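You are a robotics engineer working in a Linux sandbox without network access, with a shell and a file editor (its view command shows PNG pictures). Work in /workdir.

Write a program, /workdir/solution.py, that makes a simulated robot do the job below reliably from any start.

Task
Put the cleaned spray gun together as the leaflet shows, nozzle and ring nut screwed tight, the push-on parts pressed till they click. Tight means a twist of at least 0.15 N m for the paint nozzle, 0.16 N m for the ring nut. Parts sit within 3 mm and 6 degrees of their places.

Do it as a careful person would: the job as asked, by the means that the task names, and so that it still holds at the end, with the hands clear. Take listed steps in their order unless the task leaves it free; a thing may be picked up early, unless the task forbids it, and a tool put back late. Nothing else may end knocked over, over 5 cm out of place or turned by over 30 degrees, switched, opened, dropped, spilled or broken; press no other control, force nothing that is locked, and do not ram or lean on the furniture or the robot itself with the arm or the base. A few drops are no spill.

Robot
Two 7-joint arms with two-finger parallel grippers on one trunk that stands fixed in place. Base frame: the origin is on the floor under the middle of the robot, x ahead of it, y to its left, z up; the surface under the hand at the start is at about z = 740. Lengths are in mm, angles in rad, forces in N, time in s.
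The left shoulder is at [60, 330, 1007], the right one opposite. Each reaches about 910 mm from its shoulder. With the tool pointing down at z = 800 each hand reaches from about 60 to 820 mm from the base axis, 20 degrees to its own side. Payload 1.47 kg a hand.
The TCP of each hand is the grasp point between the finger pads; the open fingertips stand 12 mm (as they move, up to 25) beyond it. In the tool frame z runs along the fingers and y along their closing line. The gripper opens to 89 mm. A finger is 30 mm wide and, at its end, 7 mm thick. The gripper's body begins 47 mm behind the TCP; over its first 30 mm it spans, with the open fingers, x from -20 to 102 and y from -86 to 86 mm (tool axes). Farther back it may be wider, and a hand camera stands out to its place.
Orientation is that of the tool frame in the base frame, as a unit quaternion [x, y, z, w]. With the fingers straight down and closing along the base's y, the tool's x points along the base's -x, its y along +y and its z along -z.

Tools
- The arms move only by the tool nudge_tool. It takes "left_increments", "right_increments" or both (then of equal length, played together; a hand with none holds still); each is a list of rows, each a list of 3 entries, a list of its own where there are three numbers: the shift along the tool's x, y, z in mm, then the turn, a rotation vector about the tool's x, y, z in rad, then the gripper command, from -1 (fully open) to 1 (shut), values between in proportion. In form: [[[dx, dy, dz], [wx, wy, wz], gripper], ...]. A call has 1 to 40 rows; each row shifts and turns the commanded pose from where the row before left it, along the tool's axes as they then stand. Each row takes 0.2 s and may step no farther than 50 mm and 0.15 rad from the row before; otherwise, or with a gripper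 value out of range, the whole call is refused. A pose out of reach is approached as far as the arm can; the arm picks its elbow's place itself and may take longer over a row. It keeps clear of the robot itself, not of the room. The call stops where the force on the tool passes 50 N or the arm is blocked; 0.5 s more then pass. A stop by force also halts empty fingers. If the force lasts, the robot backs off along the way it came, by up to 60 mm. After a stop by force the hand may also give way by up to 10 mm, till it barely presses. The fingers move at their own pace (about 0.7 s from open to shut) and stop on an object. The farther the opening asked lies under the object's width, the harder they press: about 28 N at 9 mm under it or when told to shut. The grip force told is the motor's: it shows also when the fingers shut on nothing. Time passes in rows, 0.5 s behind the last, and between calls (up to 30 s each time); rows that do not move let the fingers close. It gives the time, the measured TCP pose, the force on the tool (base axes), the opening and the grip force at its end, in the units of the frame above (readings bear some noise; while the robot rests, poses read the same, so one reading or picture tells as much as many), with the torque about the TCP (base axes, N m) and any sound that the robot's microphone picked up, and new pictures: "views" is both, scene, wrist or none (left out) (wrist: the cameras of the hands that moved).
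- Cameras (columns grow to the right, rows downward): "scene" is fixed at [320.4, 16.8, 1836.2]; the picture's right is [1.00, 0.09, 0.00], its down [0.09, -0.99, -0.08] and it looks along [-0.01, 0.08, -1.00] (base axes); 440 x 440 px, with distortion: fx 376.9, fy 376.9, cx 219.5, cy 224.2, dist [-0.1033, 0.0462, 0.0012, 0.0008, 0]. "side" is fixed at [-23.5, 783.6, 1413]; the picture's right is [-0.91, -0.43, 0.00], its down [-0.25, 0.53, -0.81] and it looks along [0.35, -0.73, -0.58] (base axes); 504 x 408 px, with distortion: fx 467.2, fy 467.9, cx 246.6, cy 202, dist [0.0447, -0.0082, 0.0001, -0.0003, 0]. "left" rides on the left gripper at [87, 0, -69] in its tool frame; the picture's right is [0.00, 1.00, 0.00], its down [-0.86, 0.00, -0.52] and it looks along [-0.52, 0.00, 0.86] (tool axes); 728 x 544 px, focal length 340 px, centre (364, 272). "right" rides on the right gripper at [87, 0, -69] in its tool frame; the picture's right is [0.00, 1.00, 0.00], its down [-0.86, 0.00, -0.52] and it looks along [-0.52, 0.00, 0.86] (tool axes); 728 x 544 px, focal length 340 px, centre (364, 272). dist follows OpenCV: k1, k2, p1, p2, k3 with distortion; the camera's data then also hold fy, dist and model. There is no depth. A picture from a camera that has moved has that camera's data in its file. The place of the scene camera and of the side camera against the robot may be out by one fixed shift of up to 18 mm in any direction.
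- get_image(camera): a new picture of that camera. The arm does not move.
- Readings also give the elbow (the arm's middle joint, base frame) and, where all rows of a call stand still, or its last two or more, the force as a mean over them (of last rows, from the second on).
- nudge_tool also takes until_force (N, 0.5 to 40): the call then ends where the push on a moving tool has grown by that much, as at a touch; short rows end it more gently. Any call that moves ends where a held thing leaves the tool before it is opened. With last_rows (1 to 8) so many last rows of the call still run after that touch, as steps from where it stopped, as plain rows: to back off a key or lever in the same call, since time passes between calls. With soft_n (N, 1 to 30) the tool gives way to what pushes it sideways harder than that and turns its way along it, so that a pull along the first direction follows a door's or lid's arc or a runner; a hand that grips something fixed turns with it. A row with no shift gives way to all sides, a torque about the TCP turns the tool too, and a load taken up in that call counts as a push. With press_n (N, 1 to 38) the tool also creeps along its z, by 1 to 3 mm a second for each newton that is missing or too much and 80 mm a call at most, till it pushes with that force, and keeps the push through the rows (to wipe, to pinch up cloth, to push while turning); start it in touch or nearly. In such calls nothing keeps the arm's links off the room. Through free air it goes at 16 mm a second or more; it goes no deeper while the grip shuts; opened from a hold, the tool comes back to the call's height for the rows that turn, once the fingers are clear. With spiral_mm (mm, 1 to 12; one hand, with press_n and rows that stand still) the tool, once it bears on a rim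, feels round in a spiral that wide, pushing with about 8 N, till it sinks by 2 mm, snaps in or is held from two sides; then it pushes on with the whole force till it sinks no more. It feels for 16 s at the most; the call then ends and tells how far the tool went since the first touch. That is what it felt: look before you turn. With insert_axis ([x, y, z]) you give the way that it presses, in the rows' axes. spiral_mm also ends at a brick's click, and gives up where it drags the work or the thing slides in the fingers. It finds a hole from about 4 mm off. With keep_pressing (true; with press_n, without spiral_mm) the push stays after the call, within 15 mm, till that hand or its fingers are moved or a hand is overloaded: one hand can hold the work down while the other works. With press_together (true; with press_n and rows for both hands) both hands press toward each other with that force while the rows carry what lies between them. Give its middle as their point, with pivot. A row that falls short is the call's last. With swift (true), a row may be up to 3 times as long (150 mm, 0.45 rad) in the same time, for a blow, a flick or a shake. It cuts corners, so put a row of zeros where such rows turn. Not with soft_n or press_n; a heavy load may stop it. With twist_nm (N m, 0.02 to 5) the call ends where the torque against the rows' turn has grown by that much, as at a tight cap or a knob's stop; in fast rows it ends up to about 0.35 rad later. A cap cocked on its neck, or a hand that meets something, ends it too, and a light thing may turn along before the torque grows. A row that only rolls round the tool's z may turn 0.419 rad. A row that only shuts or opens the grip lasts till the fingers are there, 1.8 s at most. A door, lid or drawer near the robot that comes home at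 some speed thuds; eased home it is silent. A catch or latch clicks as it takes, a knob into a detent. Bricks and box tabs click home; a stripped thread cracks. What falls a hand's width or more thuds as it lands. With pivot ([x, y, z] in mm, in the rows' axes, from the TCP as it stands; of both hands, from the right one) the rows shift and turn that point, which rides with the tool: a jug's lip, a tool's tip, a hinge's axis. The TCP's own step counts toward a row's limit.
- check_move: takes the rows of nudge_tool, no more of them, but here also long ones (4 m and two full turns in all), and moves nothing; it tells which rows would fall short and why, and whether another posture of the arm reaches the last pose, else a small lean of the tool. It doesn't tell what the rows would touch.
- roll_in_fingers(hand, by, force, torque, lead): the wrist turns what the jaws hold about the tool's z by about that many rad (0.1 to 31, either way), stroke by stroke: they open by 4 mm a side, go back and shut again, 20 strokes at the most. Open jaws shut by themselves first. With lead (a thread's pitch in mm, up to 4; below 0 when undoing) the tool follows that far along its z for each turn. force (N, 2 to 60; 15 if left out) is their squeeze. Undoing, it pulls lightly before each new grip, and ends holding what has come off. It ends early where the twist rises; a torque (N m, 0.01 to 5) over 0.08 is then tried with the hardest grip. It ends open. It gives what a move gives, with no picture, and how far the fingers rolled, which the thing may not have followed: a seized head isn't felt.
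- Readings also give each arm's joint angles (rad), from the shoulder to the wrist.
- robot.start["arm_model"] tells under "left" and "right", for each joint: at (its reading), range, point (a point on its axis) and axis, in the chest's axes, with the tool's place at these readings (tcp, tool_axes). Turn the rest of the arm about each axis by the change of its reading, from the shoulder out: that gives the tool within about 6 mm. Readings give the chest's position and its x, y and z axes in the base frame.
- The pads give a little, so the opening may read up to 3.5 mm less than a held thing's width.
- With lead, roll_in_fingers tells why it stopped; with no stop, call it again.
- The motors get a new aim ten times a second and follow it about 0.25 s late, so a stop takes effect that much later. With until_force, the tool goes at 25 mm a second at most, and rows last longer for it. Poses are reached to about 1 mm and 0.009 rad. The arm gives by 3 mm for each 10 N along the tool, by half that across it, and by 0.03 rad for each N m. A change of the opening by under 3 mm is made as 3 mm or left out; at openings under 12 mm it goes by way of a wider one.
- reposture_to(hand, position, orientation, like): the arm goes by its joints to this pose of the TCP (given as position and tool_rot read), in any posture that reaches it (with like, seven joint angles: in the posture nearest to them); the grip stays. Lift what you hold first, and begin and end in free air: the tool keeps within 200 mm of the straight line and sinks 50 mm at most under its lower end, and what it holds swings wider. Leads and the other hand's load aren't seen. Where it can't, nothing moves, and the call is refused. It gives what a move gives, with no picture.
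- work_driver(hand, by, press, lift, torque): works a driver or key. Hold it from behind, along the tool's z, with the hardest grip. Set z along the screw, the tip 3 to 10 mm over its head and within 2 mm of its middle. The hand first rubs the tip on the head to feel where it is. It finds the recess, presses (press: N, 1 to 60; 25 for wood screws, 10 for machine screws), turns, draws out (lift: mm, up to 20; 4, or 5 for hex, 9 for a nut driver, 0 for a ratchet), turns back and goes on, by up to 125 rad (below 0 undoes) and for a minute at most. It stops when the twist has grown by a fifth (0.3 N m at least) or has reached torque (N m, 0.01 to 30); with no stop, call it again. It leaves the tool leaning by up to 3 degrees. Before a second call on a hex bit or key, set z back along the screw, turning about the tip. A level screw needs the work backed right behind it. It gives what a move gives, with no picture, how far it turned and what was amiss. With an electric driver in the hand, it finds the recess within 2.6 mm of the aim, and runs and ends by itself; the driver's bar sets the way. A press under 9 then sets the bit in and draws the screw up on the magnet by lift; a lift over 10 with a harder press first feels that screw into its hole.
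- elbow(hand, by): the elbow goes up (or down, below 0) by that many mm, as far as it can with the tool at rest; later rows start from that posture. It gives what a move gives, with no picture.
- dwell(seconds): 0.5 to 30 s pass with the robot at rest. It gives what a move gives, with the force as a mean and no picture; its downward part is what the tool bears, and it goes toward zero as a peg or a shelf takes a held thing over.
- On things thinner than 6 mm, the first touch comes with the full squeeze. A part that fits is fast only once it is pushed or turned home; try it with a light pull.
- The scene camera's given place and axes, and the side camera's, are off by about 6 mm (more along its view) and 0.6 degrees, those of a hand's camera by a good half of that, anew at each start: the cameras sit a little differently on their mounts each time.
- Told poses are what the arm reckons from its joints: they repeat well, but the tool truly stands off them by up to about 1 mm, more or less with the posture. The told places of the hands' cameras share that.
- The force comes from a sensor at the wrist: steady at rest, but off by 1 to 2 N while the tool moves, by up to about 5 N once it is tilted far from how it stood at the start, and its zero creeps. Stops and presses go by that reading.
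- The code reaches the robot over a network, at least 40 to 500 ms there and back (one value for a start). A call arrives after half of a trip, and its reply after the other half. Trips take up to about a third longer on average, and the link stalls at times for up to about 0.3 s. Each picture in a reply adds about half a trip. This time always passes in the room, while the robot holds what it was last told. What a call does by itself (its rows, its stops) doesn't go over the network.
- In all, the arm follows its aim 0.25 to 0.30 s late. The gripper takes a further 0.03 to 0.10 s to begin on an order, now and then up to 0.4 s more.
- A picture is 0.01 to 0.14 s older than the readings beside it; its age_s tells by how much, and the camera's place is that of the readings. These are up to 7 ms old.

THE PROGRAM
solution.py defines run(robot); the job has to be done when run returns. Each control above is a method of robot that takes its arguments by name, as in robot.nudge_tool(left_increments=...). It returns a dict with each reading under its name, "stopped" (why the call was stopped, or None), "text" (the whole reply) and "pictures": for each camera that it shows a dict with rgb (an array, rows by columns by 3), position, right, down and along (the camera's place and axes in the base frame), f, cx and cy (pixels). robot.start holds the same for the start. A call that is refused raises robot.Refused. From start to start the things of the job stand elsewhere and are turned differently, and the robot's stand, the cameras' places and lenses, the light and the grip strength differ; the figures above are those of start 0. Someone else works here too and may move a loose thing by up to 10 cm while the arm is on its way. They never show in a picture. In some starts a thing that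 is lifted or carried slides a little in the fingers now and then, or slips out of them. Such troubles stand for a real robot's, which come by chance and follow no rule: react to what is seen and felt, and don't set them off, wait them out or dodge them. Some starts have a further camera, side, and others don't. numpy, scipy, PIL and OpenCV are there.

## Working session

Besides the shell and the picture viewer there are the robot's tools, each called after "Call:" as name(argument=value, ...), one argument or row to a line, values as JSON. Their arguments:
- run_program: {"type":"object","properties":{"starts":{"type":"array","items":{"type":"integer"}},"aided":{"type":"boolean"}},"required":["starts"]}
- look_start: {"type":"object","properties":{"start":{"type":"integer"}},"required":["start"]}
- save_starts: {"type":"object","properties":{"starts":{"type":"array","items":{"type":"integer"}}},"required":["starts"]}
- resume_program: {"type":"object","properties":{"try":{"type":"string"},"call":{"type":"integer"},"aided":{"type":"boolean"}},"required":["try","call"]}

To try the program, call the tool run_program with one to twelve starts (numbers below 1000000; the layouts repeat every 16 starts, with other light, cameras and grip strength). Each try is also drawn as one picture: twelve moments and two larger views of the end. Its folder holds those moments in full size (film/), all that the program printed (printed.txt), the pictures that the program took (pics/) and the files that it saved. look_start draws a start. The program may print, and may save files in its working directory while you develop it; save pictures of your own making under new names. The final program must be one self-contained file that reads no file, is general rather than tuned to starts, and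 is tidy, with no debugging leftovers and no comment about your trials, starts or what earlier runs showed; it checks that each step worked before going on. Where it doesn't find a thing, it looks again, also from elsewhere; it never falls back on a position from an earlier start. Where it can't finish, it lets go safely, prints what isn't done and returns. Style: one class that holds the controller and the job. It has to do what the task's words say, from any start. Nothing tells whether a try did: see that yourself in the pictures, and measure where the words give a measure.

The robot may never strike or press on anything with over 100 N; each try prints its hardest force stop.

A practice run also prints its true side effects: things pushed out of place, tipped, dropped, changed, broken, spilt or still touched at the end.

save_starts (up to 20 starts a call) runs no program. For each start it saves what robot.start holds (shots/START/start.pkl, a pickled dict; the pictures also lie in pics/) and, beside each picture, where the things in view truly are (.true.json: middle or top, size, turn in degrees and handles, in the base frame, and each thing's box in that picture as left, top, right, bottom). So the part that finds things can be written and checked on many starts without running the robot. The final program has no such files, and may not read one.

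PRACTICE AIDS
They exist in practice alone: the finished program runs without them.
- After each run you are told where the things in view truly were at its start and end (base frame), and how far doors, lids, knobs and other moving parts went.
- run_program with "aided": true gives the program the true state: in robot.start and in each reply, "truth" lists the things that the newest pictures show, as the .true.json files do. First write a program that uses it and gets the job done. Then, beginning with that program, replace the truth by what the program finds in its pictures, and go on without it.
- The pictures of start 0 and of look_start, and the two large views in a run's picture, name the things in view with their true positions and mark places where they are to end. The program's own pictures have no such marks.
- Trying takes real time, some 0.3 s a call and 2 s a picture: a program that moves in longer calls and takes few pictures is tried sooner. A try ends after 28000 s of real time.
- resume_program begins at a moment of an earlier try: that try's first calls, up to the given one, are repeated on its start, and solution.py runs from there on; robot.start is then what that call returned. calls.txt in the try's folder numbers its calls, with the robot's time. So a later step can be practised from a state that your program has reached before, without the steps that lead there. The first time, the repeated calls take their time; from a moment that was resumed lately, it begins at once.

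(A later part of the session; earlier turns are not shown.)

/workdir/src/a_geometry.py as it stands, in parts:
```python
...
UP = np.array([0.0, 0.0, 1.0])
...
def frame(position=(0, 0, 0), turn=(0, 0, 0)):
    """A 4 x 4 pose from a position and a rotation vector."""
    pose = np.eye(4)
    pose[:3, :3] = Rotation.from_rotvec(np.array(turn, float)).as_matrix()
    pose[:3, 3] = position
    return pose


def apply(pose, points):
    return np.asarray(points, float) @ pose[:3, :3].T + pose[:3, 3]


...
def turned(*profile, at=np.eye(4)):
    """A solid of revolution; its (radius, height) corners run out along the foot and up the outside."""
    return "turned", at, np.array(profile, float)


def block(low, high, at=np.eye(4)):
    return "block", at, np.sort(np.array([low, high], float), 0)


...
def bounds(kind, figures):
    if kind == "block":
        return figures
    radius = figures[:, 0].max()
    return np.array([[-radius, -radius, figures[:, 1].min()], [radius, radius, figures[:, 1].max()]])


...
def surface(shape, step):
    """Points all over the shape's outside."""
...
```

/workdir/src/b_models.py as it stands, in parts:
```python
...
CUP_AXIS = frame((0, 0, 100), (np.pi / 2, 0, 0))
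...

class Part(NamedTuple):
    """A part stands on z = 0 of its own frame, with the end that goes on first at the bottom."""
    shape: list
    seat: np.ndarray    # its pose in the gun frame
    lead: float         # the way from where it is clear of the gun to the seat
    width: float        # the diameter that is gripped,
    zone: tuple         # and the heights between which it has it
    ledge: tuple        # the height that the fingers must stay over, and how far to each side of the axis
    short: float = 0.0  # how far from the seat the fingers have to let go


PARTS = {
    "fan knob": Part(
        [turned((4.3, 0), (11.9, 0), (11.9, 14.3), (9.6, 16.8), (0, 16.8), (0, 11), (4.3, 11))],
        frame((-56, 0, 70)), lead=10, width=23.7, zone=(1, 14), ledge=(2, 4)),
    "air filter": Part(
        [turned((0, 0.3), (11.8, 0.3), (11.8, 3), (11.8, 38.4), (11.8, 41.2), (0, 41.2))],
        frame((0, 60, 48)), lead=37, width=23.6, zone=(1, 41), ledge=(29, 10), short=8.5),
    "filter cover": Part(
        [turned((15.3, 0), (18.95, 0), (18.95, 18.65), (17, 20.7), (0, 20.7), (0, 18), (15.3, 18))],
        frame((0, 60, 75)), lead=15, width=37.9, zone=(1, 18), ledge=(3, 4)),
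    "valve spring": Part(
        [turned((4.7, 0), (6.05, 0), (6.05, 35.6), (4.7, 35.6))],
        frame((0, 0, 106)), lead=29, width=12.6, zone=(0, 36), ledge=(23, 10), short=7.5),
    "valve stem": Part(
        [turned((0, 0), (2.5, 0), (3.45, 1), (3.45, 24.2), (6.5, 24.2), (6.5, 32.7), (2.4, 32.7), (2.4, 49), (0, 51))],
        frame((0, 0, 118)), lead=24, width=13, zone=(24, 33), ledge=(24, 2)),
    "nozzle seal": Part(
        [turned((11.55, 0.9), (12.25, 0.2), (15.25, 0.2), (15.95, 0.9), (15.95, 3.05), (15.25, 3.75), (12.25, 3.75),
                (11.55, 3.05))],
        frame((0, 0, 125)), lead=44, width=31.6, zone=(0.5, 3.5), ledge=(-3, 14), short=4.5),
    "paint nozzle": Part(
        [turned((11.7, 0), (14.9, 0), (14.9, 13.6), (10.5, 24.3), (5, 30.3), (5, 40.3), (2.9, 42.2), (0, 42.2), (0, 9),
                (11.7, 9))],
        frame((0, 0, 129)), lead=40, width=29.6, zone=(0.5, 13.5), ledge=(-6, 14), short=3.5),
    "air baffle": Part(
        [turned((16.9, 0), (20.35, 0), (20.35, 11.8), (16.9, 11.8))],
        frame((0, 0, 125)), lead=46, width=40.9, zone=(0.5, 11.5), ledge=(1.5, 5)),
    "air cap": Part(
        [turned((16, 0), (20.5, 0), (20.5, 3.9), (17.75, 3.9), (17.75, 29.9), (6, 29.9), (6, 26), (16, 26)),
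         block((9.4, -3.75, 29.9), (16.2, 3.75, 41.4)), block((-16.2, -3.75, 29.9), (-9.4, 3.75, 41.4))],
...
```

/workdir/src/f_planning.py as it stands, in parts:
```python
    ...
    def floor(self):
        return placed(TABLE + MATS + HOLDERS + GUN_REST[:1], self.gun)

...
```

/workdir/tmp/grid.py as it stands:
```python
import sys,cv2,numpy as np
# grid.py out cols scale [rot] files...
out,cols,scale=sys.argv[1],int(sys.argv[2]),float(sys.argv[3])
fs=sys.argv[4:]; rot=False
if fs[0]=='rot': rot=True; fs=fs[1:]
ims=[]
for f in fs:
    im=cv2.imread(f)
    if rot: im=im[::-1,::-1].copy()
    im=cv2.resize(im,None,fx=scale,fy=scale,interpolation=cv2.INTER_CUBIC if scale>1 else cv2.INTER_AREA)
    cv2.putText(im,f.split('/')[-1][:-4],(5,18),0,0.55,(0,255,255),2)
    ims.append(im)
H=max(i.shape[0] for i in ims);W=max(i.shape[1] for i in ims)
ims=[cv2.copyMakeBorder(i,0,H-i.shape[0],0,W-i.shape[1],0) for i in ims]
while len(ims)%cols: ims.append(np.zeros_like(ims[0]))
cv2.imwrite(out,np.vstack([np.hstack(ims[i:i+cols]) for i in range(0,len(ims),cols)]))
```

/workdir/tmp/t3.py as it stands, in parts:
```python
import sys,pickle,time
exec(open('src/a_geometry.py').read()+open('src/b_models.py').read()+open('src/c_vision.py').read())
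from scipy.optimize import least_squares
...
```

```bash
cd /workdir && python3 - <<'EOF'
import re
s=open('src/b_models.py').read()
head=s[:s.index('class Part(NamedTuple)')]
s=head+'''class Part(NamedTuple):
    """A part stands on z = 0 of its own frame, with the end that goes on first at the bottom."""
    shape: list
    seat: np.ndarray    # its pose in the gun frame
    lead: float         # how far over the seat it is clear of the gun,
    guided: float       # and how far over it it may be let go
    width: float        # the diameter that is gripped,
    zone: tuple         # and the heights between which it has it
    ledge: tuple        # the height that the fingers must stay over, and how far to each side of the axis
    short: float = 0.0  # how far over the seat the fingers meet the gun


PARTS = {
    "fan knob": Part(
        [turned((4.3, 0), (11.9, 0), (11.9, 14.3), (9.6, 16.8), (0, 16.8), (0, 11), (4.3, 11))],
        frame((-56, 0, 70)), lead=10, guided=4, width=23.7, zone=(1, 14), ledge=(2, 4)),
    "air filter": Part(
        [turned((0, 0.3), (11.8, 0.3), (11.8, 3), (11.8, 38.4), (11.8, 41.2), (0, 41.2))],
        frame((0, 60, 50)), lead=35, guided=20, width=23.6, zone=(1, 41), ledge=(29, 10), short=6.5),
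    "filter cover": Part(
        [turned((15.3, 0), (18.95, 0), (18.95, 18.65), (17, 20.7), (0, 20.7), (0, 18), (15.3, 18))],
        frame((0, 60, 76)), lead=16, guided=4, width=37.9, zone=(1, 18), ledge=(3, 4)),
    "valve spring": Part(
        [turned((4.7, 0), (6.05, 0), (6.05, 35.6), (4.7, 35.6))],
        frame((0, 0, 105)), lead=30, guided=18, width=12.6, zone=(0, 36), ledge=(24, 10), short=7.5),
    "valve stem": Part(
        [turned((0, 0), (2.5, 0), (3.45, 1), (3.45, 24.2), (6.5, 24.2), (6.5, 32.7), (2.4, 32.7), (2.4, 49), (0, 51))],
        frame((0, 0, 117)), lead=24, guided=10, width=12.8, zone=(24, 33), ledge=(24, 2)),
    "nozzle seal": Part(
        [turned((11.55, 0.9), (12.25, 0.2), (15.25, 0.2), (15.95, 0.9), (15.95, 3.05), (15.25, 3.75), (12.25, 3.75),
                (11.55, 3.05))],
        frame((0, 0, 125)), lead=44, guided=7, width=31, zone=(0.5, 3.5), ledge=(-3, 14), short=4.5),
    "paint nozzle": Part(
        [turned((11.7, 0), (14.9, 0), (14.9, 13.6), (10.5, 24.3), (5, 30.3), (5, 40.3), (2.9, 42.2), (0, 42.2), (0, 9),
                (11.7, 9))],
        frame((0, 0, 129)), lead=40, guided=4.7, width=29.4, zone=(0.5, 13.5), ledge=(-5, 14), short=3),
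    "air baffle": Part(
        [turned((16.9, 0), (20.35, 0), (20.35, 11.8), (16.9, 11.8))],
        frame((0, 0, 125)), lead=46, guided=2, width=40.9, zone=(0.5, 11.5), ledge=(1.5, 5)),
    "air cap": Part(
        [turned((16, 0), (20.4, 0), (20.4, 3.9), (17.6, 3.9), (17.6, 29.9), (6, 29.9), (6, 26), (16, 26)),
         block((9.4, -3.75, 29.9), (16.2, 3.75, 41.4)), block((-16.2, -3.75, 29.9), (-9.4, 3.75, 41.4))],
        frame((0, 0, 137), (0, 0, np.pi / 2)), lead=34, guided=2.5, width=35.3, zone=(5, 29), ledge=(10, 11)),
    "ring nut": Part(
        [turned((22, 0), (26.65, 0), (26.65, 28.5), (18.35, 28.5), (18.35, 25), (22, 25))],
        frame((0, 0, 116.5)), lead=63, guided=8, width=53.4, zone=(1, 25), ledge=(6, 4), short=6),
    "cup gasket": Part(
        [turned((20.8, 0.4), (28.95, 0.4), (28.95, 4.6), (20.8, 4.6))],
        CUP_AXIS @ frame((0, 0, 72)), lead=12, guided=8, width=57.9, zone=(0.5, 4.5), ledge=(-4.5, 14), short=5.5),
    "suction tube": Part(
        [turned((3, 0.4), (5.05, 0.4), (5.05, 13.1), (5.05, 16.8), (5.05, 99.6), (3, 99.6))],
        CUP_AXIS @ frame((0, 0, 72)), lead=12, guided=5, width=10.1, zone=(28, 58), ledge=(25, 30)),
    "tube strainer": Part(
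        [turned((6.5, 0), (9.5, 0), (10.5, 1), (10.5, 12.5), (10.5, 24.1), (6.5, 28.1), (0, 28.1), (0, 12), (5.5, 12),
                (5.5, 1))],
        CUP_AXIS @ frame((0, 0, 160)), lead=12, guided=4, width=21, zone=(1, 24), ledge=(-20, 4)),
}
PUSH_ON = ("fan knob", "filter cover", "suction tube", "tube strainer")
PITCH = {"paint nozzle": 1.0, "ring nut": 2.0}
TIGHT = 0.22
# Rubber rings go oval in a grip: the opening that just holds each, and the one at which the fingers bear on its face.
RUBBER = {"nozzle seal": (29.3, 25.0), "cup gasket": (56.0, 46.0)}
REVERSIBLE = ("air filter", "valve spring", "nozzle seal", "air baffle", "cup gasket")


def length_of(name):
    return max(bounds(kind, figures)[1, 2] for kind, _, figures in PARTS[name].shape)


def middle_of(name, pose):
    return apply(pose, length_of(name) / 2 * UP)


def reversed_pose(name, pose):
    return pose @ frame(length_of(name) * UP, (np.pi, 0, 0))


@lru_cache(None)
def rims(name):
    """Points round the part's corner circles: where it can touch the floor."""
    a = np.linspace(0, 2 * np.pi, 24, endpoint=False)
    return np.vstack([surface([solid], 20) if solid[0] == "block" else
                      np.vstack([np.stack([r * np.cos(a), r * np.sin(a), z + 0 * a], 1) for r, z in solid[2]])
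                      for solid in PARTS[name].shape])
'''
open('src/b_models.py','w').write(s)
EOF
python3 tmp/grid.py tmp/a.png 2 0.8 runs/007_start0/my/009_survey.png runs/007_start0/my/010_survey.png runs/007_start0/my/013_survey.png runs/007_start0/my/001_top.png
```

```text
(no output)
```

View /workdir/tmp/a.png

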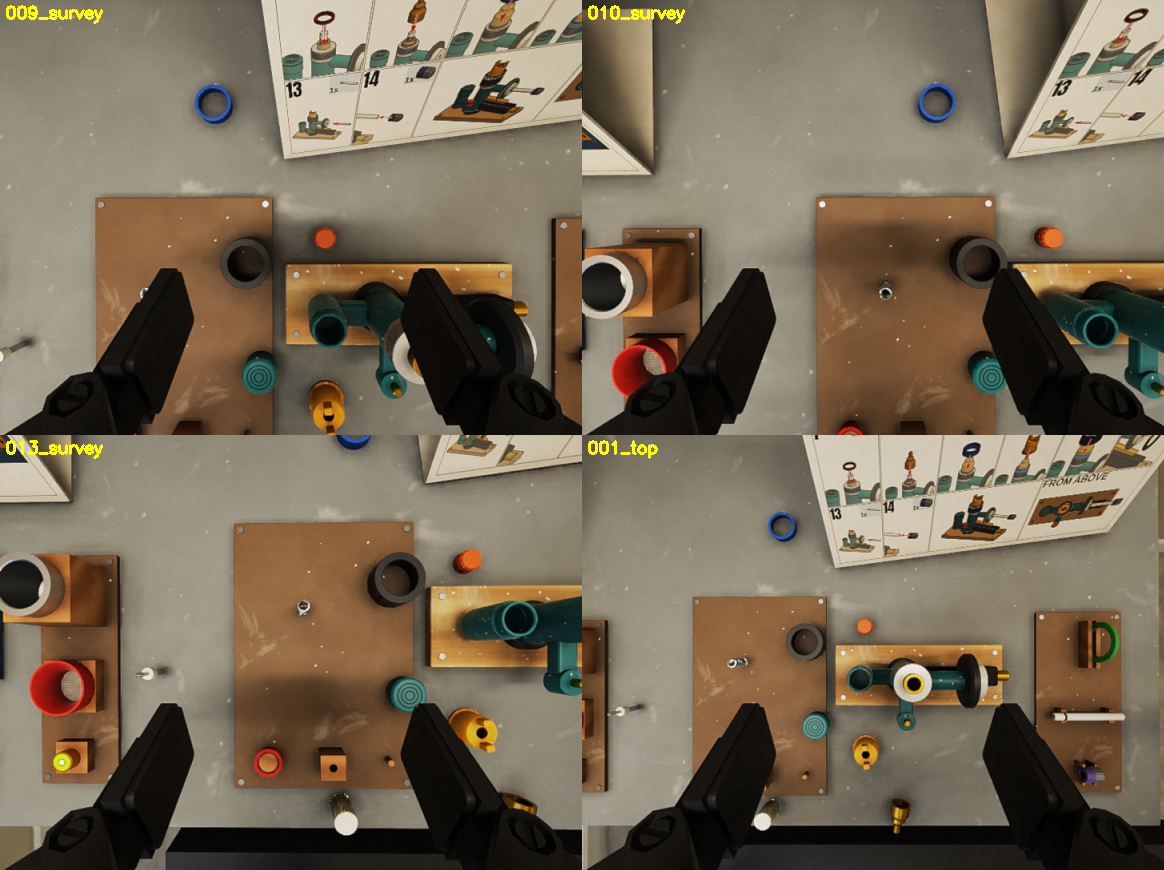

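```bash
cd /workdir && python3 tmp/grid.py tmp/a.png 4 0.45 rot $(for i in $(seq 0 15); do echo shots/$i/pics/000_left.png; done)
```

```text
(no output)
```

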